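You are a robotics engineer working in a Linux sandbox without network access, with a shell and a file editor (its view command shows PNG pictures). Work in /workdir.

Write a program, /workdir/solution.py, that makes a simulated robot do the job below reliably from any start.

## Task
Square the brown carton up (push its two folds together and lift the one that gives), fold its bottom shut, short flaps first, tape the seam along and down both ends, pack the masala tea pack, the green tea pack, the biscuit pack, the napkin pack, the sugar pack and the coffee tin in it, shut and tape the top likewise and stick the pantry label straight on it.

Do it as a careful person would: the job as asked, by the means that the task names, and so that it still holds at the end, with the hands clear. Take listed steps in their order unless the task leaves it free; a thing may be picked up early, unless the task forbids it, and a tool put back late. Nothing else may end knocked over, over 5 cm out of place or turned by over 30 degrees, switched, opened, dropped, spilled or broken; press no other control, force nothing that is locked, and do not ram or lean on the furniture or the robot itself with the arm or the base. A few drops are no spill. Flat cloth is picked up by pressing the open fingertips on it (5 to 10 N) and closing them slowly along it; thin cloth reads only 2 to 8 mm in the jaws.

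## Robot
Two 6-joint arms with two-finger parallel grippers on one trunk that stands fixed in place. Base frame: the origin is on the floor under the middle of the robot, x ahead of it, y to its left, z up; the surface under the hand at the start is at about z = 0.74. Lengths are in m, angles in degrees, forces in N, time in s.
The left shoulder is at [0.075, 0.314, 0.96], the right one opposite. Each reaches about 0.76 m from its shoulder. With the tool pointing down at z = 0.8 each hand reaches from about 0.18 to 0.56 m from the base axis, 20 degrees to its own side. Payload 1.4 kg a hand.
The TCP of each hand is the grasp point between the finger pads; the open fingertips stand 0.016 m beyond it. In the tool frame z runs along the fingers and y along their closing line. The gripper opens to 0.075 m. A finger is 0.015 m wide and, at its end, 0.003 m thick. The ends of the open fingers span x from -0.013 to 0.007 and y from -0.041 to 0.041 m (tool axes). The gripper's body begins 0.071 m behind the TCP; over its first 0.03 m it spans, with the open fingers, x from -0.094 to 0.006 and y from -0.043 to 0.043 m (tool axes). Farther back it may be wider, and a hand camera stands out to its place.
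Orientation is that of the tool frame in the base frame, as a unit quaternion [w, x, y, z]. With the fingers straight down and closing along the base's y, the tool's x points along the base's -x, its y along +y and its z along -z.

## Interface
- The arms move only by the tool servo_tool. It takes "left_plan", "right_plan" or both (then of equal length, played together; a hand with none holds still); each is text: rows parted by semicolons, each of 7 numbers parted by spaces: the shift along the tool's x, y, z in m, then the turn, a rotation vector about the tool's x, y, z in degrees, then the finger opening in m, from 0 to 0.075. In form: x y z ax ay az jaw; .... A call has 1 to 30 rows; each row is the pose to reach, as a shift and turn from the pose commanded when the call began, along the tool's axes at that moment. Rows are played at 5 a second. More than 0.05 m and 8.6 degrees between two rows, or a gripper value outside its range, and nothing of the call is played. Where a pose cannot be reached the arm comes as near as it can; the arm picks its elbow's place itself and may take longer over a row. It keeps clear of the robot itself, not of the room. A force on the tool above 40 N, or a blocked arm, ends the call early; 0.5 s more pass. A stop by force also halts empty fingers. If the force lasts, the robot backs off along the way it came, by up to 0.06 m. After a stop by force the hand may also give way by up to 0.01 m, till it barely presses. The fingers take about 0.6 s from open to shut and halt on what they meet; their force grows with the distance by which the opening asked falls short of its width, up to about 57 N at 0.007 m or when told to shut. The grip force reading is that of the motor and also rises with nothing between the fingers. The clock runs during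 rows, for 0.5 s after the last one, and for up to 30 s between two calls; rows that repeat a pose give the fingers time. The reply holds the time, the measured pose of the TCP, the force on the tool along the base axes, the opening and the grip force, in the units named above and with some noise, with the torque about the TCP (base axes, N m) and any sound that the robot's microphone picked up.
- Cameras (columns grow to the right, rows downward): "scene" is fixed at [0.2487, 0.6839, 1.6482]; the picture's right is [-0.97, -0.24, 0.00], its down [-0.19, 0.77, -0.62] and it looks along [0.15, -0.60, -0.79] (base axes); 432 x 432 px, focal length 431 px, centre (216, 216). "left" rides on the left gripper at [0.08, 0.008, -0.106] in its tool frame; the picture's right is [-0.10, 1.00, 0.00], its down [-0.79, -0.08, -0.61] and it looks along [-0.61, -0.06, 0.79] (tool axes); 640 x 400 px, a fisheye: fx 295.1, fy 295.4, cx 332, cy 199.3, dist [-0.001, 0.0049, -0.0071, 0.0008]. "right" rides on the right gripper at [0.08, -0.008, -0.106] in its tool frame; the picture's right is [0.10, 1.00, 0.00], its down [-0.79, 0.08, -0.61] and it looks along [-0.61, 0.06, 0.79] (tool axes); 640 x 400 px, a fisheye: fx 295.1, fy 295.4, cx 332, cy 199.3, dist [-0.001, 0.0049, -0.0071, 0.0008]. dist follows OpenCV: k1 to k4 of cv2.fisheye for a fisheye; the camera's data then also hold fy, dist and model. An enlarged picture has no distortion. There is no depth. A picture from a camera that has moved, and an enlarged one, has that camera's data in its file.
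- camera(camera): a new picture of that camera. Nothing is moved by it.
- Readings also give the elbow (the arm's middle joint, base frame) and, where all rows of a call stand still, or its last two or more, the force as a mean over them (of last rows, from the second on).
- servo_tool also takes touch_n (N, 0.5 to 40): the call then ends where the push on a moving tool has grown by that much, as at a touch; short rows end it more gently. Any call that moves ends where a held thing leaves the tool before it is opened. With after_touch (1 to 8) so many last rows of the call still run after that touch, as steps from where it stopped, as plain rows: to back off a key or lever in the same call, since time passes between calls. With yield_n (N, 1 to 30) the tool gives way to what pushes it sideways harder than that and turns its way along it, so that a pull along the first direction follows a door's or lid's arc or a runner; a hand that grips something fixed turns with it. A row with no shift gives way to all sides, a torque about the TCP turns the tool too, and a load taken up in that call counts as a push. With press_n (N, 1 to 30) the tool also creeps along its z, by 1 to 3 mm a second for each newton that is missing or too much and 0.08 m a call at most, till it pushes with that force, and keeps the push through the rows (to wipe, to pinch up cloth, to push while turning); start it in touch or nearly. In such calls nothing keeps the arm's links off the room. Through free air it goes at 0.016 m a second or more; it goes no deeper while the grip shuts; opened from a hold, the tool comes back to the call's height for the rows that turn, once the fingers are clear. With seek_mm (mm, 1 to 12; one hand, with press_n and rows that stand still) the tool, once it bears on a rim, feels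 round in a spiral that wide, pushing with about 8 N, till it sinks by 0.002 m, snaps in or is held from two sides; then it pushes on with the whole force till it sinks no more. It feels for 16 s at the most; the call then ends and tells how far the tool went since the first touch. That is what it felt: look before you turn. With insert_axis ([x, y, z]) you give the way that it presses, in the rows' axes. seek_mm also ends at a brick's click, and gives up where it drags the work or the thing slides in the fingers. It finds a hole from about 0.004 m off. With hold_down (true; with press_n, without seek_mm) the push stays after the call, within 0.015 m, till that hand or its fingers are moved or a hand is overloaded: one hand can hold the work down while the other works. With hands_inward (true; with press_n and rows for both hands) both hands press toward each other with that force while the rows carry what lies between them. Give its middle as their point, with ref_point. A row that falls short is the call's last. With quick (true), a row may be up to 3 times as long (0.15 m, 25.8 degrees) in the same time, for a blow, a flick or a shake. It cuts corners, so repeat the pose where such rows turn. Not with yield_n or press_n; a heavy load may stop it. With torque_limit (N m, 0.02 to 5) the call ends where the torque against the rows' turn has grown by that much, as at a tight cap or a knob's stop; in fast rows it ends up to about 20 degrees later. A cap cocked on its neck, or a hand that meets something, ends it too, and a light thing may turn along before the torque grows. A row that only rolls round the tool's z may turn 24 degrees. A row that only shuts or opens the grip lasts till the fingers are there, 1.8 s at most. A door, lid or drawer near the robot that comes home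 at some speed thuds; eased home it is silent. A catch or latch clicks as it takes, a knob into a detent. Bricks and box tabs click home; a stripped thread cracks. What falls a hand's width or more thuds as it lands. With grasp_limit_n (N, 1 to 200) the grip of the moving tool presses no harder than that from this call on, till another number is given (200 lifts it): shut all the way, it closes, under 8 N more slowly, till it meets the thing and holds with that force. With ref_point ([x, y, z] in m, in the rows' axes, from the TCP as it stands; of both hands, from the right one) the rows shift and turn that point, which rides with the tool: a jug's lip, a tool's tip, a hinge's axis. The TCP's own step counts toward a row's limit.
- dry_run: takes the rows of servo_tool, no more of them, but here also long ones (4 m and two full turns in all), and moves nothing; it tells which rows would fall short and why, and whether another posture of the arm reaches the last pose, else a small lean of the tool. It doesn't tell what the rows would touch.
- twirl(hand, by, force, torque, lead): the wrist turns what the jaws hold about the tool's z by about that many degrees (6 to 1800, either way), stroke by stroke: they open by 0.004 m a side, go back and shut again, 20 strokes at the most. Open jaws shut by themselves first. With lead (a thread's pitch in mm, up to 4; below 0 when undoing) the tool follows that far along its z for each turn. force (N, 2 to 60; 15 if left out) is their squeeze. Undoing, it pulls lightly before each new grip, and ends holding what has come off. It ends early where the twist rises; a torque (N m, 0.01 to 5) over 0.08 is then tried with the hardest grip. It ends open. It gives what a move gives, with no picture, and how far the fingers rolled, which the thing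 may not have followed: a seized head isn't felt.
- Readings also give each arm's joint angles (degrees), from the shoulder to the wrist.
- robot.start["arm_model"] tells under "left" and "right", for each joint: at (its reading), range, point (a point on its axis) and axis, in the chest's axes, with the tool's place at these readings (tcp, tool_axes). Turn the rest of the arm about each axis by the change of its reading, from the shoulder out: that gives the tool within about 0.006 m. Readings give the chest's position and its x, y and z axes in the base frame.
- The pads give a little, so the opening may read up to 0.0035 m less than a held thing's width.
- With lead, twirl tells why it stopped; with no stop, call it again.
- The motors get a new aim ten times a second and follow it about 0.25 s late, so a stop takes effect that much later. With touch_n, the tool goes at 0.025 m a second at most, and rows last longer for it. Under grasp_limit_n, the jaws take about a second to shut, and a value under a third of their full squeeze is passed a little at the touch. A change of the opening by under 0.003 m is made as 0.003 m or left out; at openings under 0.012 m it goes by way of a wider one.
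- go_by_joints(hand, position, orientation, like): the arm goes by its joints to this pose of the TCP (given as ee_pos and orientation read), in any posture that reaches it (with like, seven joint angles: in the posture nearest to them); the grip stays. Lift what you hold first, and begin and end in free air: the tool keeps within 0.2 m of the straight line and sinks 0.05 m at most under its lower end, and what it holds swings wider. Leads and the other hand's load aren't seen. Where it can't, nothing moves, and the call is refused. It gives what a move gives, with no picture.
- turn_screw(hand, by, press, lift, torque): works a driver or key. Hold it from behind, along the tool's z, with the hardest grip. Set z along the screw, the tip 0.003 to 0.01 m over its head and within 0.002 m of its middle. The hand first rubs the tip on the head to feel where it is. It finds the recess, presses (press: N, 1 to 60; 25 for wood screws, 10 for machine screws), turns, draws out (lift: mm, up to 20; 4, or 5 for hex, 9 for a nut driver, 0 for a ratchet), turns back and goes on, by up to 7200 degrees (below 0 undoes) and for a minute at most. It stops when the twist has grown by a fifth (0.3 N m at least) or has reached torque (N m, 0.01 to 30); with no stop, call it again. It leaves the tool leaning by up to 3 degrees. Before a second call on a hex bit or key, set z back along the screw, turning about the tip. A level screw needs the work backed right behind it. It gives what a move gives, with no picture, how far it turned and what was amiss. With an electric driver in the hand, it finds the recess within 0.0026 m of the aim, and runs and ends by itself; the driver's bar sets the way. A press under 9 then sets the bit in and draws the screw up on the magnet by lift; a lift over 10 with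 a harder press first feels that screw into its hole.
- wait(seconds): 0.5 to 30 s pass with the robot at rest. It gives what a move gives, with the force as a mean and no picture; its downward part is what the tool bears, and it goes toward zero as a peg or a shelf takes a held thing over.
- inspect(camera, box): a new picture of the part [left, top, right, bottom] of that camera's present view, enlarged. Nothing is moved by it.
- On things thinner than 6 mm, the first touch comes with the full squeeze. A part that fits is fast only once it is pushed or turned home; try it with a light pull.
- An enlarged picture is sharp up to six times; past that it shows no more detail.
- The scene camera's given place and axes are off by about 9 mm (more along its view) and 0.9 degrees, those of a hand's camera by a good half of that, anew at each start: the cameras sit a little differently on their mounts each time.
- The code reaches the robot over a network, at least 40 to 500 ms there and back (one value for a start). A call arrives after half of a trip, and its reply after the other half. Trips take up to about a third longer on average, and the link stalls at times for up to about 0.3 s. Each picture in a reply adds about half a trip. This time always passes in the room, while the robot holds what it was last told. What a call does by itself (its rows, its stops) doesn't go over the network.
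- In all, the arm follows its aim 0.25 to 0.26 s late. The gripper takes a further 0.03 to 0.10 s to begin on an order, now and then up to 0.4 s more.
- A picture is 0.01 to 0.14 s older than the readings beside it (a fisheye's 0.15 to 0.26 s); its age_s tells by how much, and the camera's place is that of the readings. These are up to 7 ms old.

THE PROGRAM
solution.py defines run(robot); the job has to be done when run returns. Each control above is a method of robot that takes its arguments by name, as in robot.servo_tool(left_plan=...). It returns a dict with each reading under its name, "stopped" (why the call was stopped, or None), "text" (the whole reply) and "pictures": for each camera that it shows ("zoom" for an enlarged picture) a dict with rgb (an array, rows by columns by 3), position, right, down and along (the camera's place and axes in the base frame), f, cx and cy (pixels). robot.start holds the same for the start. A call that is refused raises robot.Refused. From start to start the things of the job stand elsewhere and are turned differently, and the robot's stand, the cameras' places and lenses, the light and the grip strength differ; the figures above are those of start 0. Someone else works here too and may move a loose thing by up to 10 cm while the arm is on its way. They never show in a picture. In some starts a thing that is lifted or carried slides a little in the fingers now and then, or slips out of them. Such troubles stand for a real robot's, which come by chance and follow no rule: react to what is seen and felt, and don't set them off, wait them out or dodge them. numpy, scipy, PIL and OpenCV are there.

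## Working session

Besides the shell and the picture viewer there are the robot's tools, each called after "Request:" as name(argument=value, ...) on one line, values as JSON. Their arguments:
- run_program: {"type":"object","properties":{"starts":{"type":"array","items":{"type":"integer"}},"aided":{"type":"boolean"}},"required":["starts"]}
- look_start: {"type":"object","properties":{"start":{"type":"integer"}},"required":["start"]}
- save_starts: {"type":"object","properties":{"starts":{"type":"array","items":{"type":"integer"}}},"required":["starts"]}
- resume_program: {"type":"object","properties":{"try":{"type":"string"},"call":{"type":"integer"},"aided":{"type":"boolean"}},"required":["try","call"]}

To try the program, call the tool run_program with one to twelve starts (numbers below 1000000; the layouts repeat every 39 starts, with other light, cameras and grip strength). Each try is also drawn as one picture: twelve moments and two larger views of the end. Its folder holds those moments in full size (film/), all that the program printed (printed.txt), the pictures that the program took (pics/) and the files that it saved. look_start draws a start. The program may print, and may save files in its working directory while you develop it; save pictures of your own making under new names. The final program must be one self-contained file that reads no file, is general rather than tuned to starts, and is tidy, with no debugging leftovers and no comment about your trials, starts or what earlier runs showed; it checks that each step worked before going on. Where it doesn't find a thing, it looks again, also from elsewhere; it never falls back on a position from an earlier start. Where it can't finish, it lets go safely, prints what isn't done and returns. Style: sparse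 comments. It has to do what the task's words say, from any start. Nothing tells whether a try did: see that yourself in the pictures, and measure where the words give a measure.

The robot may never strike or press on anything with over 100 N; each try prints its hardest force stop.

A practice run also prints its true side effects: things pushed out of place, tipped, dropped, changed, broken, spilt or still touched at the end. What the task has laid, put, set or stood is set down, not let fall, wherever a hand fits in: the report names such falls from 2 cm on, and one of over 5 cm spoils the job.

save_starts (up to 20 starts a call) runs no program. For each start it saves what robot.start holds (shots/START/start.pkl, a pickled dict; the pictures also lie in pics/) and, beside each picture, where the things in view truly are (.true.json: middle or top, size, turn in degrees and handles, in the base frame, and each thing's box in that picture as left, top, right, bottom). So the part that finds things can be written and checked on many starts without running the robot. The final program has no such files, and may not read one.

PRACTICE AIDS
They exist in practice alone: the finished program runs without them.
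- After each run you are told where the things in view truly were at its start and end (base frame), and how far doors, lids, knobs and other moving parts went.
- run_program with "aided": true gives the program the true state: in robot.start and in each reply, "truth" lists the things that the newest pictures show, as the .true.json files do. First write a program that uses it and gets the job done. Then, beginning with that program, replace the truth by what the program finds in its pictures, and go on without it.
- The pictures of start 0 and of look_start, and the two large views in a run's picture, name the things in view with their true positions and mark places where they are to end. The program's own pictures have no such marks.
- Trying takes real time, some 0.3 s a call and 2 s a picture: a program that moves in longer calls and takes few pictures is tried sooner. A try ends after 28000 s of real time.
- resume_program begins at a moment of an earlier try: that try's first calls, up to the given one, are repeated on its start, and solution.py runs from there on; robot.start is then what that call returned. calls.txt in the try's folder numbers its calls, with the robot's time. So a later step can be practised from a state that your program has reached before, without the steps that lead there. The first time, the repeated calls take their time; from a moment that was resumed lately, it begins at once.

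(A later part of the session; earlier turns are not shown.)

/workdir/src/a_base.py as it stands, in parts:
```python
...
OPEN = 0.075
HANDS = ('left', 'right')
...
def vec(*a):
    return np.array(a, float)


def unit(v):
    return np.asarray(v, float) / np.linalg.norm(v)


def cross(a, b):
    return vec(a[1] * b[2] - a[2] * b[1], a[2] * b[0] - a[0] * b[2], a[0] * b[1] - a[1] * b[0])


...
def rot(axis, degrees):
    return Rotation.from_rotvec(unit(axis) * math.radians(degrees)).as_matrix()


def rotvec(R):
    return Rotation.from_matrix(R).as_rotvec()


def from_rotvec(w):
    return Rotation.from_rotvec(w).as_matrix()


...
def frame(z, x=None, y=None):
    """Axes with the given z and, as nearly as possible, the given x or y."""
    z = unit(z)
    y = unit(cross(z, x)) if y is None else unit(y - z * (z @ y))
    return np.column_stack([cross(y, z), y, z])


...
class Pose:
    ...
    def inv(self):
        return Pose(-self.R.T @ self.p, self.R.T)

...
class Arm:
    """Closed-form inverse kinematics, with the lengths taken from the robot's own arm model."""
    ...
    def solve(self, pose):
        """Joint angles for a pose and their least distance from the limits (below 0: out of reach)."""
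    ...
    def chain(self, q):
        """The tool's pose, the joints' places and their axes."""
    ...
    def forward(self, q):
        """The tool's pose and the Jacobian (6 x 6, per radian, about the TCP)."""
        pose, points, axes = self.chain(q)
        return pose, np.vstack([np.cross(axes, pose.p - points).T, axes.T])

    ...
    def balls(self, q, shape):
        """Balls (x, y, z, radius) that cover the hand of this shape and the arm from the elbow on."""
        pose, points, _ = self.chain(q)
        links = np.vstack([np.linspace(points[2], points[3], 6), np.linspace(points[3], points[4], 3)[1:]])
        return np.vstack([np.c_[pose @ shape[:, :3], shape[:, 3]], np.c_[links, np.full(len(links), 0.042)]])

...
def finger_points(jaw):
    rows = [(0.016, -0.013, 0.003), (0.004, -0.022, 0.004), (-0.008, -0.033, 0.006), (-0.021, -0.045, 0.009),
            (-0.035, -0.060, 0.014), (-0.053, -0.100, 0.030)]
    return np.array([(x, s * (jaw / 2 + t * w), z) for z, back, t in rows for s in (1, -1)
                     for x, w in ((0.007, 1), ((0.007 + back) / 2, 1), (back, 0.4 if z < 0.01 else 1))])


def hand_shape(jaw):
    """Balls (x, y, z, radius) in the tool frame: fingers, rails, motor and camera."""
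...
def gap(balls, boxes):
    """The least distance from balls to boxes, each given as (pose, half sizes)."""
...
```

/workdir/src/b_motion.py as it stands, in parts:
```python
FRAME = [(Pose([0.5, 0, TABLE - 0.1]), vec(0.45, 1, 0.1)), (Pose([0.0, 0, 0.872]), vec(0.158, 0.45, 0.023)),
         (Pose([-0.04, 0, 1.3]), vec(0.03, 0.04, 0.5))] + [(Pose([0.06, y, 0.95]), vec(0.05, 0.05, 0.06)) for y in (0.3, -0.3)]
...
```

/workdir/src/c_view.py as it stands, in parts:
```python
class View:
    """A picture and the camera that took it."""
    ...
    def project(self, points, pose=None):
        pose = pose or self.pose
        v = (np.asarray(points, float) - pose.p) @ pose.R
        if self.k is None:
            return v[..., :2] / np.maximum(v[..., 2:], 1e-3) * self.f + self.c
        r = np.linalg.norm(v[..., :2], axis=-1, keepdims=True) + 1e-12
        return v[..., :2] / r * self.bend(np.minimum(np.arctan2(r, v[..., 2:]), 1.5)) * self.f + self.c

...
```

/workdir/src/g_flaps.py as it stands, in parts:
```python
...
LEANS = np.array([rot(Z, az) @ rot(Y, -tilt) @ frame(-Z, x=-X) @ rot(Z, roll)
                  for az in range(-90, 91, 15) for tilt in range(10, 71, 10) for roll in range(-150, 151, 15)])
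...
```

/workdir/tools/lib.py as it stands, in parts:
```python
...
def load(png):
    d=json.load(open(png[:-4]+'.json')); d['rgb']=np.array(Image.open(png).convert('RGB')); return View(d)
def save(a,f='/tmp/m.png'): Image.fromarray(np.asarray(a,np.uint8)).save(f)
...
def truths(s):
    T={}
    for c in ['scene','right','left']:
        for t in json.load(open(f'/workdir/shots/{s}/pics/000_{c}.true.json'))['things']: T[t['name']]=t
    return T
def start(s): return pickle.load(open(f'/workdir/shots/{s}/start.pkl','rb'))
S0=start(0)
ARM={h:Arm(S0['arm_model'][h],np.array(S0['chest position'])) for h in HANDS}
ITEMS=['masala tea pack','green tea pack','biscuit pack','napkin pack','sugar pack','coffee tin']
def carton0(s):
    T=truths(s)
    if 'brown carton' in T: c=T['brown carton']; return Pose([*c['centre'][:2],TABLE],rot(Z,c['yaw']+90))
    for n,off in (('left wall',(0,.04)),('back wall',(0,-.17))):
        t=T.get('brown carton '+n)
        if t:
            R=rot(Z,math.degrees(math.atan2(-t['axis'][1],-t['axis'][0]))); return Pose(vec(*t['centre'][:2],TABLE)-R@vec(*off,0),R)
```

```bash
cd /workdir && python3 tools/ba.py 073_start26 | head -5 && cat > tools/fitk.py <<'E'
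import sys; sys.path.insert(0,'/workdir/tools')
from lib import *
np.set_printoptions(suppress=True,linewidth=200,precision=2)
run=sys.argv[1]
S,out=pickle.load(open(f'/workdir/runs/{run}/cal.pkl','rb')); B=pickle.load(open(f'/workdir/runs/{run}/ba.pkl','rb'))
arm={h:Arm(S['arm_model'][h],np.array(S['chest position'])) for h in HANDS}
def tool(h):
    w,x,y,z=S[h+'_orientation']; return Pose(S[h+'_ee_pos'],Rotation.from_quat([x,y,z,w]).as_matrix())
M={h:tool(h).inv()@View(S['pictures'][h]).pose for h in HANDS}
H=B['H']; N=len(H)
T0=[Pose(B['P0'][i],B['R0'][i])@M[H[i]].inv() for i in range(N)]
Q=np.array([arm[H[i]].solve(T0[i])[0] for i in range(N)])
QC=np.array([arm[H[i]].solve(Pose(*B['cmd'][i]))[0] for i in range(N)])
def torque(h,q):
    pose,pts,ax=arm[h].chain(q)
    masses=[((pts[1]+pts[2])/2,1.2,1),((pts[2]+pts[3])/2,1.0,2),(pts[3]*.3+.7*pts[4],.4,3),(pose@vec(-.035,0,-.11),.7,5)]
    return np.array([sum(m*9.81*cross(c-pts[j],-Z)@ax[j] for c,m,k in masses if k>=j) for j in range(6)])
TQ=np.array([torque(H[i],Q[i]) for i in range(N)])
def gauge(x,i): R=from_rotvec(x[3:6]); c=vec(.4,0,1); return Pose(c+(1+x[6])*R@(B['P'][i]-c)+x[:3],R@B['R'][i])
def mount(x,h): k=7+6*(h=='right'); return M[h]@Pose(x[k:k+3],from_rotvec(x[k+3:k+6]))
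def dq(x,i):
    h=H[i]; return arm[h].solve(gauge(x,i)@mount(x,h).inv())[0]-Q[i]
def model(x,i):
    k=19+6*(H[i]=='right'); return x[k:k+6]+x[31:37]*TQ[i]+x[37:43]*np.tanh(TQ[i]/0.05)
def res(x): return np.r_[np.concatenate([(dq(x,i)-model(x,i)) for i in range(N)])/0.2,x[7:19]/np.tile([.003]*3+[.006]*3,2),x[19:43]/2]
r=least_squares(res,np.zeros(43),loss='soft_l1'); x=r.x
print('gauge',x[:3]*1000,np.degrees(x[3:6]),x[6]); print('mount',x[7:10]*1000,np.degrees(x[10:13]),x[13:16]*1000,np.degrees(x[16:19]))
print('off',x[19:25],x[25:31]); print('sag',x[31:37],'lash',x[37:43])
E=np.array([dq(x,i)-model(x,i) for i in range(N)]); print('rms',E.std(0))
Xp=vec(.4,0,1)+(1+x[6])*(B['X']-vec(.4,0,1))@from_rotvec(x[3:6]).T+x[:3]
ok=(np.abs(Xp[:,2]-.745)<.02)&(Xp[:,0]<.5)&(Xp[:,0]>.2); print('table',np.percentile(Xp[ok,2],[10,50,90])*1000,ok.sum())
if len(sys.argv)>2:
  for i in range(N): print(H[i][0],np.round(Q[i]).astype(int),'dq',dq(x,i),'res',np.round(E[i],1),'lag',np.round(QC[i]-Q[i],1),'tq',np.round(TQ[i],1))
pickle.dump(dict(Q=Q,QC=QC,TQ=TQ,DQ=np.array([dq(x,i) for i in range(N)]),H=H),open(f'/workdir/runs/{run}/dq.pkl','wb'))
E
python3 tools/fitk.py 073_start3 1; python3 tools/fitk.py 073_start26
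```

```text
feat 772.6923076923077
pairs 1267 tracks 1752
median 0.28864364810230486 inl 0.8927066153564229
[142 254 122 208 197 208 245 214 242 164 171 145 143 124 158 291 284 220
 208 309 154 139 209 148 139 244 166 171 168 180 235 122 153 149 299 142
gauge [ 0.59 11.91 -9.01] [0.13 0.85 1.48] -0.010603747664307833
mount [0.23 0.69 3.33] [-0.26  0.05  0.01] [8.04 1.92 8.92] [ 0.4  -0.03 -0.21]
off [-1.57  0.12  0.43  0.64 -1.21  0.78] [ 0.76 -0.01 -0.02 -1.83 -1.64 -1.87]
sag [ 0.    0.02  0.06 -0.1   0.89 -0.12] lash [-0.    0.11  0.41  0.08  0.06  0.14]
rms [0.16 0.14 0.25 0.24 0.16 0.13]
table [739.96 755.07 761.38] 148
l [ 17 -14 116  69  93  47] dq [-1.61  0.2   0.53  1.08 -1.35  0.67] res [-0.  -0.1 -0.6  0.4 -0.2 -0.1] lag [ 0.  -0.2  0.2 -0.4  0.3  0.4] tq [ 0.   2.4  4.1  0.1  0.  -0. ]
l [ 47   0 110  56 104  75] dq [-1.65  0.12  1.    0.81 -1.32  0.71] res [-0.1 -0.2 -0.1  0.1 -0.  -0. ] lag [-0.1  0.4 -0.6 -0.2  0.1 -0. ] tq [ 0.   4.2  4.2  0.2 -0.  -0. ]
l [45 32 75 44 83 62] dq [-1.4   0.21  1.56  0.47 -0.94  0.75] res [ 0.2 -0.2  0.5 -0.2  0.1  0. ] lag [-0.1  0.7 -1.2  0.4 -0.5 -0.1] tq [ 0.   8.2  4.5  0.5  0.1 -0. ]
l [44 35 58 79 85 44] dq [-1.43  0.67  0.65  0.99 -1.09  0.92] res [ 0.1  0.3 -0.4  0.3 -0.   0.2] lag [ 0.  -0.3  0.6 -0.2  0.2 -0.1] tq [ 0.   8.   4.   0.1  0.1 -0. ]
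l [38 12 99 40 87  9] dq [-1.43  0.36  1.13  0.76 -1.13  0.74] res [ 0.1  0.   0.   0.1  0.  -0. ] lag [-0.3 -0.7  0.7 -0.5 -0.1 -0.4] tq [ 0.   5.8  4.4  0.5  0.  -0. ]
l [15 35 81 54 95  0] dq [-1.61  0.29  1.11  0.65 -1.41  0.84] res [-0.  -0.1  0.  -0.1 -0.1  0.1] lag [ 0.2  0.5 -0.5  0.5  0.4  0.2] tq [ 0.   8.   4.   0.1 -0.   0. ]
l [ 57   6 106  36 130  15] dq [-1.36  0.3   1.44  0.51 -1.13  0.94] res [ 0.2 -0.   0.3 -0.2  0.3  0.1] lag [ 0.  -0.4  0.3 -0.5  0.4 -0. ] tq [ 0.   5.2  4.4  0.5 -0.2  0. ]
l [ 60  32 107  58 137  -7] dq [-1.63  0.42  1.06  0.19 -1.42  1.03] res [-0.1  0.1  0.1 -0.4  0.1  0.2] lag [-0.   0.1  0.7 -0.5  0.7 -0.4] tq [ 0.   6.6  2.9 -0.3 -0.3  0. ]
l [ 42  46  82  45 160 -23] dq [-1.43  0.32  1.32  0.43 -1.51  0.85] res [ 0.1 -0.1  0.3 -0.3  0.1 -0. ] lag [-0.3 -0.5  1.4 -1.9  0.2 -1. ] tq [ 0.   8.7  3.6  0.  -0.4  0.1]
l [ 44 -12 143  18 117 -68] dq [-1.77  0.18  1.04  0.83 -1.34  0.73] res [-0.2 -0.1 -0.   0.2  0.1 -0.1] lag [-0.5 -1.   0.6 -0.2 -0.7 -1.1] tq [ 0.   2.6  4.   0.5 -0.2  0. ]
l [ 44   8 133 -17 115 -30] dq [-1.58  0.58  1.2   0.33 -1.39  0.58] res [-0.   0.2  0.1 -0.3 -0.  -0.3] lag [ 0.1  0.4  0.3 -1.3  0.1  0.2] tq [ 0.   5.   4.   0.8 -0.1  0. ]
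l [ 22  17 117  -2  73 -16] dq [-1.42  0.5   0.91  0.82 -1.    0.76] res [ 0.1  0.2 -0.2  0.2  0.1 -0. ] lag [-0.2  0.5 -0.1 -0.1 -0.5  0.1] tq [0.  6.2 4.2 0.8 0.1 0. ]
l [ 10  18 118  -4  49 -45] dq [-1.35  0.36  1.21  0.52 -0.79  0.98] res [ 0.2  0.   0.1 -0.1  0.2  0.2] lag [-0.4  0.7 -0.5  0.  -0.6 -0.5] tq [0.  6.3 4.1 0.7 0.1 0. ]
l [ -7 -20 146  21  37 -65] dq [-1.48  0.31  0.8   0.84 -0.98  0.9 ] res [ 0.1  0.  -0.3  0.2 -0.   0.1] lag [-0.8 -0.3  0.3  1.  -0.5 -1.2] tq [0.  1.8 4.2 0.5 0.2 0. ]
l [-10   4 127  42  40 -22] dq [-1.57  0.24  0.78  0.84 -1.06  0.7 ] res [ 0.  -0.1 -0.3  0.1 -0.2  0. ] lag [-0.1  0.4 -0.7  0.9  0.1 -0.1] tq [ 0.   4.1  3.6  0.1  0.3 -0. ]
l [ 24  23 108   5  63  35] dq [-1.74  0.43  1.57 -0.04 -1.05  0.5 ] res [-0.2  0.1  0.5 -0.7 -0.  -0.2] lag [ 0.2  0.2 -0.2 -0.3  0.4  0.1] tq [ 0.   6.9  4.2  0.7  0.2 -0. ]
l [ 32 -13 152  -8  80  66] dq [-2.08  0.5   1.03  0.52 -1.45  0.39] res [-0.5  0.2 -0.  -0.1 -0.4 -0.3] lag [ 0.1 -0.6  0.   0.3  0.   0.2] tq [ 0.   2.5  4.   0.8  0.1 -0. ]
l [ 52   2 149 -37 124  14] dq [-1.59  0.59  1.02  0.47 -1.34  0.61] res [-0.   0.3 -0.  -0.1  0.  -0.2] lag [ 0.2  0.7 -0.1 -0.3  0.4 -0. ] tq [ 0.   3.9  3.6  0.9 -0.1 -0. ]
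l [37 45 60 56 83 98] dq [-1.52  0.31  1.32  0.59 -1.07  0.75] res [ 0.1 -0.1  0.2 -0.1 -0.   0. ] lag [-0.4  1.2 -1.9  1.2 -0.8  0. ] tq [ 0.   9.3  4.3  0.4  0.1 -0. ]
l [39 32 67 60 88 99] dq [-1.81  0.24  1.22  0.74 -1.3   0.7 ] res [-0.2 -0.1  0.1  0.1 -0.2 -0. ] lag [-0.1  0.2 -0.3  0.6  0.2  0. ] tq [ 0.   8.1  4.3  0.4  0.1 -0. ]
l [-15  35 111  -2  25  99] dq [-1.64  0.56  0.74  0.67 -1.17  0.91] res [-0.1  0.2 -0.3  0.  -0.3  0.2] lag [-0.1  0.4 -0.5  0.5  0.2 -0.4] tq [ 0.   7.5  3.4  0.5  0.3 -0. ]
l [ 28  -7 109  72  98  -3] dq [-1.58  0.41  0.61  1.   -1.3   1.1 ] res [-0.   0.1 -0.5  0.3  0.   0.3] lag [-0.1 -0.5  0.4  0.   0.3 -0.3] tq [ 0.   3.2  4.   0.  -0.1  0. ]
l [ 19  21  86  66  84 -86] dq [-1.52  0.2   1.07  0.83 -1.05  0.79] res [ 0.  -0.2 -0.   0.1  0.2 -0. ] lag [-0.5  0.3 -0.4 -0.  -0.3 -0.8] tq [ 0.   6.6  4.1  0.1 -0.   0. ]
l [ 25  29  81  55 102 -97] dq [-1.7   0.31  1.11  0.81 -1.25  0.88] res [-0.1 -0.1  0.   0.1  0.1  0.1] lag [-0.2  0.2 -0.3 -0.4  0.6 -0.7] tq [ 0.   7.6  4.2  0.3 -0.1  0. ]
l [  15    3   97   73   97 -105] dq [-1.52  0.16  1.14  0.58 -1.27  0.81] res [ 0.1 -0.2  0.1 -0.1  0.1  0. ] lag [-0.9 -0.5  0.2  0.3 -0.5 -1. ] tq [ 0.   4.5  4.1  0.2 -0.1  0. ]
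l [  35   10  132  -29  123 -106] dq [-1.82  0.37  1.12  0.63 -1.56  0.66] res [-0.2  0.   0.   0.  -0.2 -0.2] lag [-0.6  0.1  0.5 -1.  -0.6 -0.5] tq [ 0.   5.3  4.   0.9 -0.1  0.1]
r [-13  12  98  50  43  -4] dq [ 0.78  0.21  0.27 -1.54 -0.87 -2.01] res [ 0.  -0.  -0.4  0.2  0.5 -0. ] lag [ 0.3 -0.2  0.8 -0.7 -0.4  0.3] tq [ 0.   5.6  4.2  0.3  0.3 -0. ]
r [ 20  29 101  20  36  -9] dq [ 0.73  0.14  0.74 -1.88 -1.25 -1.86] res [-0.  -0.1  0.1 -0.1  0.1  0.1] lag [ 0.1  0.4  0.  -0.6 -0.2 -0.2] tq [ 0.   7.4  4.   0.4  0.3 -0. ]
r [20 37 82 34 58 13] dq [ 0.8   0.49  0.47 -1.74 -1.32 -1.95] res [ 0.   0.2 -0.2  0.1  0.1  0. ] lag [ 0.2  0.8 -1.   0.5  0.1  0.2] tq [ 0.   8.5  4.2  0.4  0.2 -0. ]
r [20 31 93 14 60 32] dq [ 0.75  0.46  0.56 -1.8  -1.37 -1.99] res [-0.   0.2 -0.1  0.   0.1 -0. ] lag [ 0.1 -0.3  0.1 -0.   0.3  0.1] tq [ 0.   8.   4.4  0.7  0.2 -0. ]
r [44  6 97 48 82  1] dq [ 0.39  0.27  0.37 -1.6  -1.75 -1.86] res [-0.4  0.1 -0.3  0.2 -0.2  0. ] lag [-0.2  0.1 -0.2  0.6  0.1 -0.6] tq [ 0.   5.1  4.4  0.5  0.1 -0. ]
r [ 28   6 106  70 100  -2] dq [ 1.04  0.2   0.38 -1.78 -1.59 -1.65] res [ 0.3  0.  -0.2  0.1  0.2  0.2] lag [-0.8 -0.   0.3  0.2  0.2 -0.7] tq [ 0.   4.6  3.8 -0.1 -0.1  0. ]
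r [ 66  18 101  56 119 -40] dq [ 0.67 -0.08  0.78 -1.92 -2.04 -1.82] res [-0.1 -0.3  0.2 -0.1 -0.1 -0. ] lag [ 0.1  0.5 -0.5 -0.2  0.2 -0.4] tq [ 0.   6.   3.9  0.  -0.2  0. ]
r [ 74  26 102  51 140 -17] dq [ 0.64  0.1   0.54 -1.83 -2.09 -1.79] res [-0.1 -0.1 -0.1  0.1 -0.1 -0. ] lag [-0.   0.7 -0.9  0.5  0.3  0.4] tq [ 0.   6.6  3.6 -0.  -0.3  0. ]
r [ 58  33  85  29 131  15] dq [ 0.9   0.27  0.53 -1.6  -1.88 -1.7 ] res [ 0.1  0.  -0.1  0.2 -0.   0.1] lag [-0.2  0.3 -0.4 -0.4 -0.4  0.3] tq [ 0.   8.1  4.3  0.5 -0.2  0. ]
r [ 57  39  74  61 150  53] dq [ 0.75  0.24  0.71 -2.06 -2.07 -1.81] res [-0.  -0.   0.1 -0.3 -0.1 -0. ] lag [-0.3  0.3 -0.2  0.7  0.2  0.4] tq [ 0.   8.4  4.   0.1 -0.3  0. ]
r [ 54  65  36  43 128  11] dq [ 0.83  0.22  0.94 -1.81 -1.95 -1.7 ] res [ 0.1 -0.1  0.3 -0.  -0.1  0.1] lag [-0.1  0.7 -0.9 -0.2 -0.2 -0.1] tq [ 0.  10.9  4.5  0.5 -0.2  0. ]
r [ 35  50  48  80 100   5] dq [ 0.84  0.49  0.66 -2.07 -1.67 -1.91] res [ 0.1  0.2  0.  -0.2  0.1 -0.1] lag [-0.3 -0.5  0.1 -0.  -0.3 -0.6] tq [ 0.   9.3  3.9 -0.  -0.1  0. ]
r [44 42 50 79 88 15] dq [ 0.6   0.48  0.54 -1.88 -1.61 -1.98] res [-0.2  0.2 -0.1 -0.1 -0.  -0.1] lag [-0.1 -0.4 -0.3  0.1 -0.3 -0.2] tq [ 0.   8.7  4.   0.1  0.  -0. ]
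r [43 25 66 73 80  0] dq [ 0.84  0.32  0.49 -1.75 -1.56 -1.92] res [ 0.1  0.1 -0.1  0.  -0.  -0. ] lag [-0.3 -0.4  0.2 -0.2 -0.3 -0.5] tq [ 0.   7.   4.1  0.3  0.1 -0. ]
r [ 39  32  60  79  91 -36] dq [ 0.8   0.16  0.93 -2.09 -1.84 -2.05] res [ 0.  -0.1  0.3 -0.3 -0.1 -0.2] lag [-0.1  1.  -1.3  0.6  0.3 -0.3] tq [ 0.   7.7  4.   0.1 -0.   0. ]
r [ 34  -3 111  75  99 -40] dq [ 0.82 -0.01  0.36 -1.63 -1.79 -2.1 ] res [ 0.1 -0.2 -0.3  0.3  0.  -0.2] lag [-0.3 -0.3  0.1  0.2  0.2 -0.3] tq [ 0.   3.5  3.8 -0.1 -0.1  0. ]
r [ 29 -30 139  31  90 -61] dq [ 0.9   0.09  0.18 -1.43 -1.64 -1.8 ] res [ 0.1 -0.  -0.5  0.4  0.1 -0. ] lag [ 0.1  0.3 -0.3 -0.2 -0.2  0. ] tq [ 0.   1.1  4.6  0.7 -0.   0. ]
r [ 15  -4 138 -13  77 -82] dq [ 0.98  0.29  0.31 -1.53 -1.46 -1.84] res [ 0.2  0.1 -0.3  0.3  0.1 -0.1] lag [ 0.1  0.  -0.6  0.1  0.1 -0.3] tq [0.  3.9 4.4 0.9 0.  0.1]
r [ 37  25 121 -26  83 -79] dq [ 0.77  0.3   0.71 -1.97 -1.47 -1.72] res [ 0.   0.1  0.1 -0.1  0.2  0. ] lag [ 0.2  0.3 -1.2  0.9  0.2  0.3] tq [ 0.   6.9  3.9  0.9 -0.   0.1]
r [ 46  26 111  -8  90 -89] dq [ 0.54  0.03  0.83 -1.78 -2.18 -1.57] res [-0.2 -0.2  0.2  0.1 -0.5  0.2] lag [ 0.3  0.2 -0.9  1.1  0.4 -0.1] tq [ 0.   7.3  4.1  0.8 -0.   0. ]
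r [ 48  32  89  13 114 -68] dq [ 0.57  0.27  0.86 -2.05 -1.94 -1.79] res [-0.2  0.   0.2 -0.2 -0.1 -0. ] lag [ 0.1  0.6 -1.4  1.5  0.2  0.3] tq [ 0.   8.2  4.5  0.7 -0.1  0. ]
r [ 58   8 139  14 137 -85] dq [ 0.58  0.21  0.81 -2.52 -2.01 -1.9 ] res [-0.2  0.   0.2 -0.7 -0.  -0.1] lag [ 0.  -0.6  0.   0.4  0.2 -0.4] tq [ 0.   4.2  3.2  0.3 -0.3  0. ]
r [ 25  30 116 -21  60 -64] dq [ 1.01  0.03  0.83 -1.74 -1.33 -1.7 ] res [ 0.2 -0.2  0.2  0.1  0.2  0.1] lag [-0.2  0.6 -1.2  0.4  0.1 -0.2] tq [0.  7.3 3.8 0.9 0.1 0. ]
r [34 29 63 69 96 48] dq [ 0.49  0.19  1.12 -2.25 -1.71 -1.98] res [-0.3 -0.1  0.5 -0.5 -0.1 -0.1] lag [-0.1 -0.1 -0.7  0.6  0.1  0.1] tq [ 0.   7.6  4.2  0.3  0.  -0. ]
r [23 43 88  1 31 82] dq [ 0.95  0.38  0.64 -1.82 -1.36 -1.92] res [ 0.2  0.1  0.   0.  -0.   0.1] lag [-0.   0.4  0.2 -0.4 -0.1  0.2] tq [ 0.   8.9  4.1  0.6  0.2 -0.1]
r [ 45  42 107 -38 104  51] dq [ 0.59  0.38  0.71 -1.85 -1.68 -1.81] res [-0.2  0.1  0.1  0.  -0.   0.1] lag [ 0.1 -0.2  0.2 -0.5  0.1 -0.3] tq [ 0.   8.5  3.8  1.  -0.  -0. ]
gauge [ 2.08 11.13 -3.89] [ 0.73 -0.67  1.13] 0.0005503416287190565
mount [ 0.23  2.6  -6.65] [-0.31 -0.12 -0.13] [2.99 1.79 2.75] [0.04 0.4  0.16]
off [-1.25  0.29  0.57 -1.91 -0.35  0.74] [ 0.96  0.12  0.43 -4.59 -0.65  0.48]
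sag [ 0.   -0.01 -0.25  0.27  0.92 -0.  ] lash [0.   0.42 1.11 0.14 0.09 0.09]
rms [0.17 0.17 0.39 0.32 0.12 0.12]
table [736.38 756.76 763.25] 240
```

```bash
cd /workdir
cat >> tools/fitk.py <<'E'
s=int(run.split('start')[1]); C=carton0(s); L=C.inv()@Xp
on=(np.abs(L[:,0])<.125)&(L[:,1]>-.28)&(L[:,1]<.115)&(np.abs(L[:,2])<.04)
A=np.c_[np.ones(on.sum()),Xp[on,:2]-C.p[:2]]; c=least_squares(lambda c:(A@c-Xp[on,2])/.001,np.r_[.75,0,0],loss='cauchy').x
print('carton plane',on.sum(),c*1000,np.median(np.abs(A@c-Xp[on,2]))*1000)
for n in ITEMS:
    t=truths(s).get(n)
    if t: 
        k=np.linalg.norm(Xp[:,:2]-t['centre'][:2],axis=1)<.055; k&=np.abs(Xp[:,2]-.77)<.05
        if k.sum()>4: l=(Xp[k]-t['centre'])@rot(Z,t['yaw']); print(n,k.sum(),'lo',(np.percentile(l,3,axis=0)+np.array(t['size'])/2)*1000,'hi',(np.percentile(l,90,axis=0)-np.array(t['size'])/2)*1000)
tip=[]
for i in range(N):
    a=gauge(x,i)@mount(x,H[i]).inv(); b=arm[H[i]].chain(Q[i]+model(x,i))[0]@arm[H[i]].chain(Q[i])[0].inv()@T0[i]
    tip.append(np.r_[(a.p-b.p)*1000,np.degrees(rotvec(a.R@b.R.T)),(a.p-T0[i].p)*1000])
tip=np.array(tip); print('tip res rms',tip[:,:6].std(0),'raw',np.sqrt((tip[:,6:]**2).mean(0)))
E
python3 tools/fitk.py 073_start3 | tail -9; python3 tools/fitk.py 073_start26 | tail -9
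python3 - <<'E'
import sys; sys.path.insert(0,'/workdir/tools')
from lib import *
ims=[cv2.resize(start(s)['pictures']['scene']['rgb'],(196,196),interpolation=cv2.INTER_AREA) for s in range(39)]+[np.zeros((196,196,3),np.uint8)]
save(np.vstack([np.hstack(ims[k:k+8]) for k in range(0,40,8)]))
E
```

```text
table [739.96 755.07 761.38] 148
carton plane 2 [748.17  -2.75   0.1 ] 5.541189729285634e-08
masala tea pack 58 lo [-4.23  6.14  1.65] hi [-20.29  -3.21  -6.23]
green tea pack 22 lo [ 8.65 -8.33  5.25] hi [-0.39 -5.65 -2.9 ]
biscuit pack 63 lo [-6.97 -3.86 -6.13] hi [-21.89 -10.75  -6.65]
napkin pack 73 lo [16.25  6.54  4.42] hi [-4.9  -1.48 -4.55]
sugar pack 25 lo [7.74 1.36 0.77] hi [-11.28   2.85  -2.95]
coffee tin 14 lo [13.99 29.99  0.19] hi [-0.95 -3.84 -7.61]
tip res rms [0.76 0.84 1.09 0.16 0.13 0.13] raw [4.25 9.79 7.33]
table [736.38 756.76 763.25] 240
carton plane 4 [748.32 -23.87  55.99] 0.3588086668406265
masala tea pack 74 lo [12.48  2.02  6.87] hi [-4.88 -2.89 -4.55]
green tea pack 51 lo [ 9.48  1.06 -5.47] hi [ -4.77 -14.1   -6.03]
biscuit pack 99 lo [3.73 7.6  1.34] hi [-15.34   0.71  -6.61]
napkin pack 91 lo [-3.49  1.01 -1.29] hi [-11.46  -5.45  -8.63]
sugar pack 60 lo [-14.51  -8.88  -6.14] hi [  0.53  -7.77 -10.47]
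coffee tin 8 lo [ 0.32  6.39 -0.16] hi [-27.86 -12.72 -20.67]
tip res rms [1.01 1.03 1.2  0.17 0.13 0.14] raw [ 6.16 11.31  6.16]
```

View /tmp/m.png

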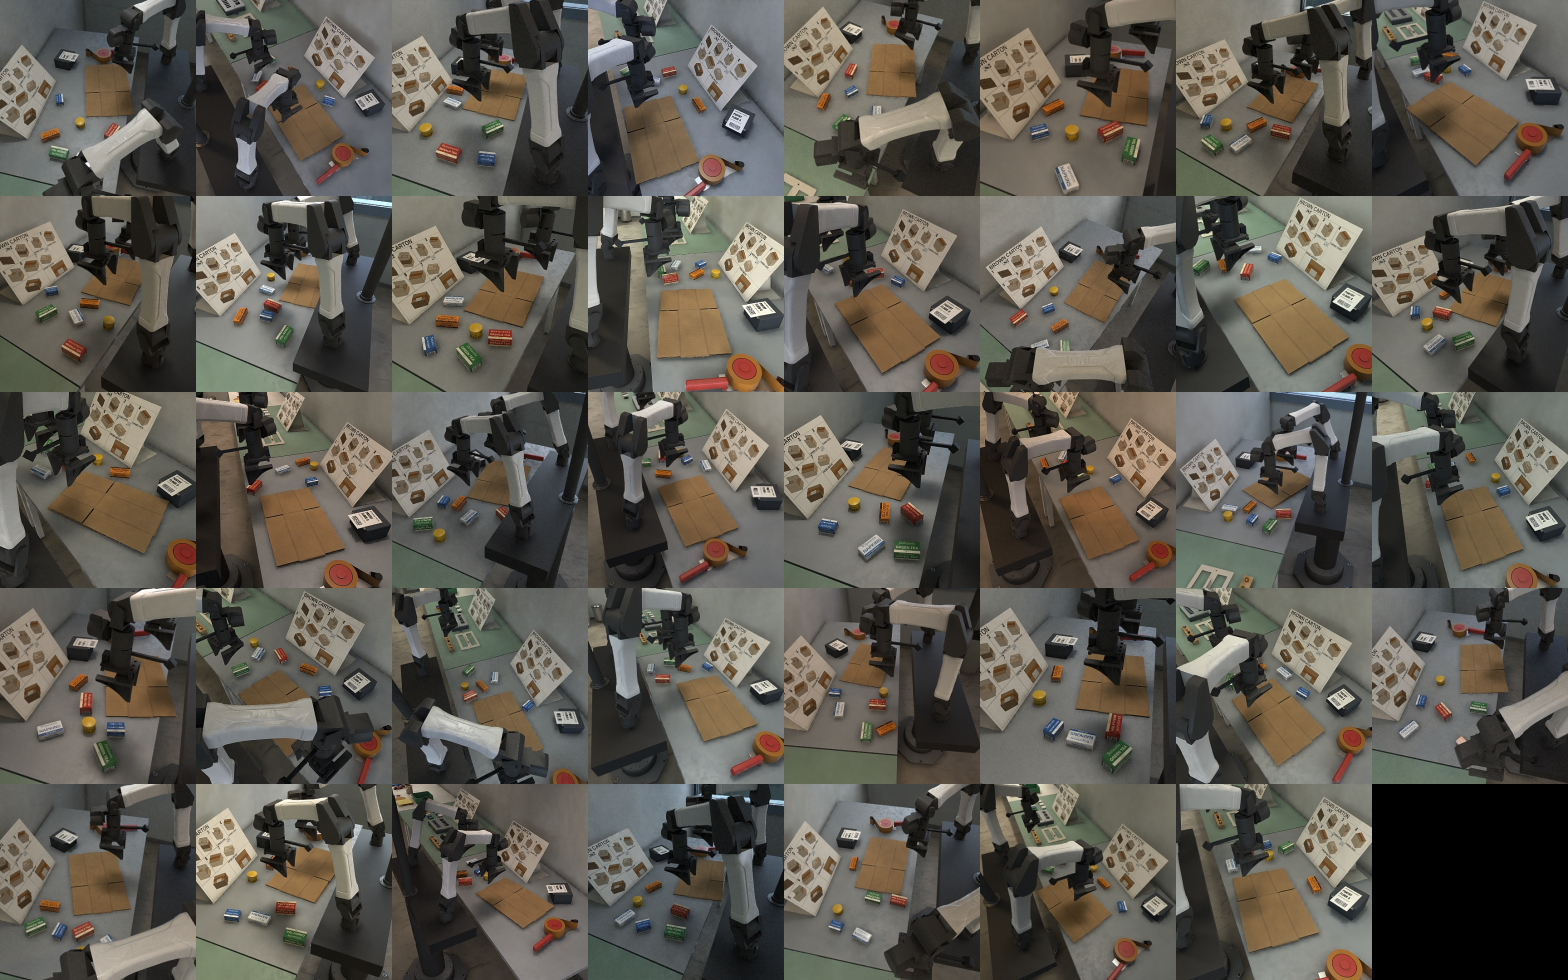

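```bash
cd /workdir && cat > /tmp/a.py <<'E'
import sys; sys.path.insert(0,'/workdir/tools')
from lib import *
ims=[]
for run in ('073_start3','073_start26'):
    S,out=pickle.load(open(f'/workdir/runs/{run}/cal.pkl','rb'))
    for h in HANDS:
        w,x,y,z=S[h+'_orientation']; T=Pose(S[h+'_ee_pos'],Rotation.from_quat([x,y,z,w]).as_matrix())
        v=View(S['pictures'][h]); M=T.inv()@v.pose; print(M,v.f,v.c)
        st=np.array([o[2]['rgb'] for o in out if o[0]==h][:8]); m=np.percentile(st,60,axis=0).astype(np.uint8)
        m=cv2.resize(m[130:400,170:500],None,fx=2,fy=2,interpolation=cv2.INTER_CUBIC); m=np.clip(m*1.6,0,255).astype(np.uint8)
        for p in v.project(finger_points(0.04),M): cv2.circle(m,tuple(np.round((p-(170,130)+.25)*2).astype(int)),2,(255,0,0),-1)
        ims.append(m)
save(np.vstack([np.hstack(ims[:2]),np.hstack(ims[2:])]))
E
python3 /tmp/a.py
```

```text
[0.0806, 0.0063, -0.106] x[-0.1, 1.0, -0.0] z[-0.61, -0.06, 0.79] [295.1 295.4] [332.  199.3]
[0.0793, -0.0089, -0.1062] x[0.1, 1.0, -0.0] z[-0.61, 0.06, 0.79] [295.1 295.4] [332.  199.3]
[0.0786, 0.0067, -0.1062] x[-0.1, 1.0, 0.0] z[-0.61, -0.06, 0.79] [295.1 295.4] [332.  199.3]
[0.0788, -0.008, -0.1058] x[0.1, 1.0, 0.0] z[-0.61, 0.06, 0.79] [295.1 295.4] [332.  199.3]
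```

View /tmp/m.png

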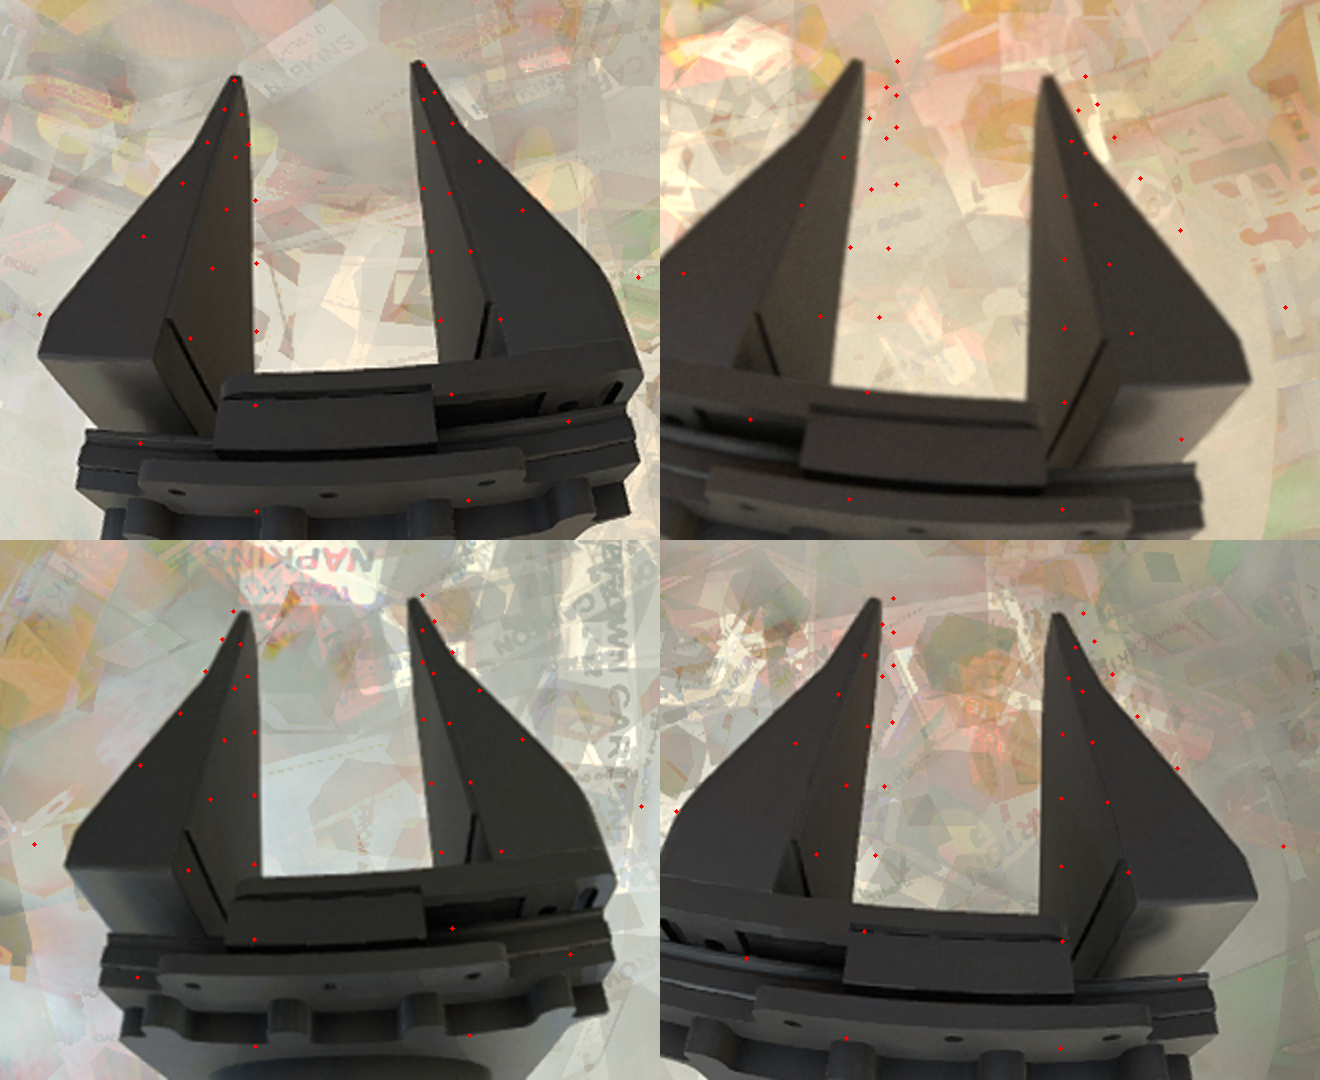

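```bash
cd /workdir && python3 - <<'E'
import sys; sys.path.insert(0,'/workdir/tools')
from lib import *
np.set_printoptions(suppress=True,linewidth=200,precision=2)
names={}
for s in range(39):
    for n,t in truths(s).items(): names.setdefault(n,[]).append((s,t))
for n,l in names.items():
    if 'carton' in n and n!='brown carton': continue
    c=np.array([t.get('centre',t.get('top')) for _,t in l]); y=[t.get('yaw',0) for _,t in l]
    print(n,len(l),c.min(0),c.max(0),min(y),max(y),l[0][1].get('size'))
for n in names:
    if 'leaflet' in n:
        print(sorted([(round(t['centre'][0],2),round(t['centre'][1],2),round(t['yaw'])) for _,t in names[n]]))
print(np.array([start(s)['left_ee_pos']+start(s)['right_ee_pos'] for s in range(39)]).min(0),np.array([start(s)['left_ee_pos']+start(s)['right_ee_pos'] for s in range(39)]).max(0))
E
```

```text
brown carton 37 [ 0.27 -0.21  0.74] [0.52 0.03 0.74] -99.0 -68.0 [0.25, 0.101, 0.004]
masala tea pack 39 [ 0.21 -0.04  0.76] [0.7  0.35 0.76] -179.0 179.0 [0.085, 0.046, 0.04]
green tea pack 39 [0.2  0.03 0.76] [0.65 0.42 0.76] -179.0 175.0 [0.085, 0.046, 0.04]
biscuit pack 39 [ 0.29 -0.16  0.76] [0.68 0.37 0.76] -177.0 174.0 [0.09, 0.04, 0.03]
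napkin pack 39 [ 0.25 -0.01  0.75] [0.69 0.39 0.75] -141.0 176.0 [0.088, 0.05, 0.026]
sugar pack 39 [ 0.26 -0.28  0.76] [0.7  0.39 0.76] -178.0 179.0 [0.062, 0.042, 0.034]
coffee tin 39 [ 0.29 -0.1   0.76] [0.72 0.41 0.76] -147.0 175.0 [0.05, 0.05, 0.041]
pantry label 39 [ 0.53 -0.43  0.81] [ 0.82 -0.19  0.81] -124.0 -55.0 [0.076, 0.114, 0.0]
fuse carrier 3 [0.29 0.65 0.77] [0.34 0.8  0.77] 180.0 180.0 [0.016, 0.016, 0.038]
parts board 2 [0.29 0.65 0.76] [0.34 0.7  0.76] -90.0 -90.0 [0.23, 0.044, 0.034]
red tape gun 1 [ 0.51 -0.56  0.77] [ 0.51 -0.56  0.77] 0.0 0.0 [0.307, 0.125, 0.058]
cover plate 1 [0.45 0.69 0.75] [0.45 0.69 0.75] -90.0 -90.0 [0.244, 0.164, 0.026]
[ 0.24  0.08  0.96  0.25 -0.46  0.96] [0.35 0.56 1.02 0.34 0.   1.02]
```

```bash
cd /workdir && cat > tools/design.py <<'E'
import sys; sys.path.insert(0,'/workdir/tools')
from lib import *
np.set_printoptions(suppress=True,linewidth=200,precision=2)
rng=np.random.default_rng(0)
def tool(S,h):
    w,x,y,z=S[h+'_orientation']; return Pose(S[h+'_ee_pos'],Rotation.from_quat([x,y,z,w]).as_matrix())
V={h:View(S0['pictures'][h]) for h in HANDS}; M={h:tool(S0,h).inv()@V[h].pose for h in HANDS}
def lean(az,tilt,roll): return rot(Z,az)@rot(Y,-tilt)@frame(-Z,x=-X)@rot(Z,roll)
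def seen(h,P,pts):
    c=P@M[h]; px=V[h].project(pts,c); u,v=px[...,0]-332,px[...,1]
    return (v>8)&(v<392)&(np.hypot(u,v-199)<295)&~((np.abs(u)>60-(v-160)*.1)&(np.abs(u)<95+(v-160)*.75)&(v>150))&~((v>305)&(np.abs(u)<190))
pts=np.vstack([np.c_[rng.uniform(.3,.65,40),rng.uniform(.05,.4,40),np.full(40,.77)],np.c_[(t:=rng.uniform(0,1,60))*.12+.7,rng.uniform(-.15,.25,60),.76+.22*t],np.c_[rng.uniform(.6,.7,6),rng.uniform(-.35,-.25,6),np.full(6,.81)]])
boxes=[(Pose([0.5,0,0.75]),vec(0.4,0.9,0.08)),(Pose([0.85,0,0.9]),vec(0.34,0.9,0.3))]
def skew(v): return np.array([[0,-v[2],v[1]],[v[2],0,-v[0]],[-v[1],v[0],0]])
def design(h,P):
    q=ARM[h].solve(P)[0]; pose,J=ARM[h].forward(q); c=P@M[h]; A=np.zeros((6,24)); k=12*(h=='right')
    A[:3,k:k+6]=J[:3]-skew(c.p-P.p)@J[3:]; A[3:,k:k+6]=J[3:]; A[:3,k+6:k+9]=c.R; A[3:,k+9:k+12]=c.R
    return A,c
# gauge-only model: every picture gives its pose up to a common similarity
def info(h,P):
    A,c=design(h,P); G=np.zeros((6,7)); d=c.p-vec(.5,0,.85); G[:3,:3]=np.eye(3); G[:3,3:6]=-skew(d); G[3:,3:6]=np.eye(3); G[:3,6]=d
    B=np.c_[A,G]/np.r_[[.0015]*3,[.003]*3][:,None]; return B.T@B
I0=np.diag(1/np.r_[np.tile(np.r_[np.radians([1.3,.6,.8,2.5,2,2]),[.004]*3,[.007]*3],2),[1]*7]**2)
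for k,h in enumerate(HANDS):
    for s in (1,-1):
        t=M[h].inv()@vec(.007,s*.039,.016); B=np.zeros((3,31)); u=unit(t); B[:,12*k+6:12*k+12]=(np.eye(3)-np.outer(u,u))@np.c_[-np.eye(3),skew(t)]/.0005; I0+=B.T@B
W=np.zeros((31,31)); n=0
for h in HANDS:
    while n<100*(1+(h=='right')):
        P=Pose([rng.uniform(.25,.6),rng.uniform(-.4,.3),rng.uniform(.76,1)],LEANS[rng.integers(len(LEANS))]); q,m=ARM[h].solve(P)
        if m>5: B=np.zeros((3,31)); k=12*(h=='right'); B[:,k:k+6]=ARM[h].forward(q)[1][:3]; W+=B.T@B/200; n+=1
C=[]
for _ in range(40000):
    a=(round(rng.uniform(.22,.46),2),round(rng.uniform(-.12,.55),2),round(rng.uniform(.87,1.12),2),15*rng.integers(-6,4),10*rng.integers(0,8),15*rng.integers(-8,9))
    Ps={'left':Pose(a[:3],lean(*a[3:])),'right':Pose([a[0],-a[1],a[2]],lean(-a[3],a[4],-a[5]))}
    q,m=ARM['left'].solve(Ps['left'])
    if m<8 or gap(ARM['left'].balls(q,hand_shape(OPEN)),boxes+FRAME)<.02: continue
    if min(seen(h,Ps[h],pts).sum() for h in HANDS)<50: continue
    C.append((a,sum(info(h,Ps[h]) for h in HANDS),q))
print(len(C))
cost=lambda I: 1000*np.sqrt(np.trace(W@np.linalg.inv(I)))
for N in (5,7):
    ch=list(rng.integers(len(C),size=N))
    for _ in range(3):
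        for k in range(N):
            I=I0+sum(C[c][1] for j,c in enumerate(ch) if j!=k); ch[k]=min(range(len(C)),key=lambda c:cost(I+C[c][1])+9*(c in ch[:k]+ch[k+1:]))
    I=I0+sum(C[c][1] for c in ch); print(N,cost(I),np.degrees(np.sqrt(np.diag(np.linalg.inv(I))[:6])))
    for c in ch: print(tuple(float(x) for x in C[c][0]),np.round(C[c][2]))
E
time python3 tools/design.py
```

```text
5296
5 1.722227857268758 [0.14 0.17 0.26 0.24 0.1  0.33]
(0.37, 0.18, 0.92, 0.0, 70.0, 120.0) [  47.    6.  164.  -52.  134. -100.]
(0.39, -0.02, 1.08, 15.0, 50.0, 120.0) [ 63.  38.  48.  79. 138. -49.]
(0.29, -0.11, 1.09, -45.0, 30.0, -75.0) [58. 22. 58. 70. 96. 86.]
(0.25, 0.28, 1.02, -30.0, 70.0, 75.0) [ -28.  -80.  155.   50.   37. -104.]
(0.22, 0.5, 0.93, -15.0, 70.0, -15.0) [ -84.    9.  125.   69.   22. -100.]
7 1.485335569025891 [0.12 0.15 0.25 0.21 0.08 0.32]
(0.37, 0.18, 0.92, 0.0, 70.0, 120.0) [  47.    6.  164.  -52.  134. -100.]
(0.22, 0.23, 1.09, -15.0, 50.0, 105.0) [ 76. -49. 125.  75. 132. -56.]
(0.27, -0.06, 1.04, -75.0, 20.0, -45.0) [54. 26. 59. 76. 83. 26.]
(0.22, 0.5, 0.93, -15.0, 70.0, -15.0) [ -84.    9.  125.   69.   22. -100.]
(0.25, 0.28, 1.02, -30.0, 70.0, 75.0) [ -28.  -80.  155.   50.   37. -104.]
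(0.43, -0.12, 0.99, 15.0, 60.0, -45.0) [ 61.  44.  55.  57. 147. 108.]
(0.27, -0.08, 1.02, -30.0, 20.0, 15.0) [ 64.  34.  51.  78. 101.  17.]
real	0m17.753s
user	0m17.462s
sys	0m0.131s
```

```bash
cd /workdir && python3 - <<'E'
s=open('tools/design.py').read()
s=s[:s.index('C=[]')]+'''
G=np.array([(x,y,.77) for x in np.arange(.2,.83,.04) for y in np.arange(-.7,.47,.04) if (x<.72 or -.45<y<-.15) and (y>-.45 or .25<x<.66)])
def cover(h,P):
    d=G-(P@M[h]).p; L=np.linalg.norm(d,axis=1); return seen(h,P,G)*np.clip(-d[:,2]/L/.6,0,1)**2*np.clip(.45/L,0,1)
C=[]
for _ in range(60000):
    a=(round(rng.uniform(.22,.46),2),round(rng.uniform(-.05,.55),2),round(rng.uniform(.87,1.12),2),15*rng.integers(-6,5),10*rng.integers(0,7),15*rng.integers(-8,9))
    Ps={'left':Pose(a[:3],lean(*a[3:])),'right':Pose([a[0],-a[1],a[2]],lean(-a[3],a[4],-a[5]))}
    q,m=ARM['left'].solve(Ps['left'])
    if m<7 or q[1]<-30 or q[0]<-50 or gap(ARM['left'].balls(q,hand_shape(OPEN)),boxes+FRAME)<.02: continue
    k=min(seen(h,Ps[h],pts).sum() for h in HANDS)
    if k<25: continue
    C.append((a,sum(info(h,Ps[h]) for h in HANDS)*min(1,k/60),q,sum(cover(h,Ps[h]) for h in HANDS)))
print(len(C))
err=lambda I: 1000*np.sqrt(np.trace(W@np.linalg.inv(I)))
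cost=lambda I,c: err(I)+12*np.exp(-c).mean()
for N in (7,):
    ch=list(rng.integers(len(C),size=N))
    for _ in range(4):
        for k in range(N):
            I=I0+sum(C[c][1] for j,c in enumerate(ch) if j!=k); v=sum(C[c][3] for j,c in enumerate(ch) if j!=k); ch[k]=min(range(len(C)),key=lambda c:cost(I+C[c][1],v+C[c][3])+9*(c in ch[:k]+ch[k+1:]))
    I=I0+sum(C[c][1] for c in ch); v=sum(C[c][3] for c in ch); print(N,err(I),np.percentile(v,[0,5,20,50]),G[v.argmin()])
    import itertools
    order=min(itertools.permutations(ch),key=lambda o:sum(np.abs(C[a][2]-C[b][2]).max() for a,b in zip(o,o[1:])))
    for c in order: print(tuple(float(x) for x in C[c][0]),np.round(C[c][2]))
'''
open('tools/design.py','w').write(s)
E
time python3 tools/design.py
```

```text
12199
7 1.886225882417768 [1.89 2.43 3.4  4.82] [0.2  0.46 0.77]
(0.37, 0.12, 0.9, -30.0, 60.0, 45.0) [ 38.  -7. 155. -27.  97. -41.]
(0.31, 0.46, 1.01, -15.0, 40.0, -45.0) [-50.  -4. 107.  58.  54. -14.]
(0.24, 0.43, 1.09, 0.0, 30.0, 30.0) [-40. -23.  99.  80.  71. -66.]
(0.4, -0.02, 1.08, -30.0, 30.0, 0.0) [45. 36. 35. 80. 97. 13.]
(0.25, -0.04, 1.11, -45.0, 30.0, -30.0) [60. 13. 63. 75. 97. 43.]
(0.23, 0.24, 1.02, 15.0, 10.0, 15.0) [ 20. -18. 109.  80.  96.  20.]
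(0.24, -0.01, 1.08, -15.0, 30.0, -45.0) [ 63.   3.  81.  75. 112.  89.]
real	0m36.637s
user	0m35.419s
sys	0m0.272s
```

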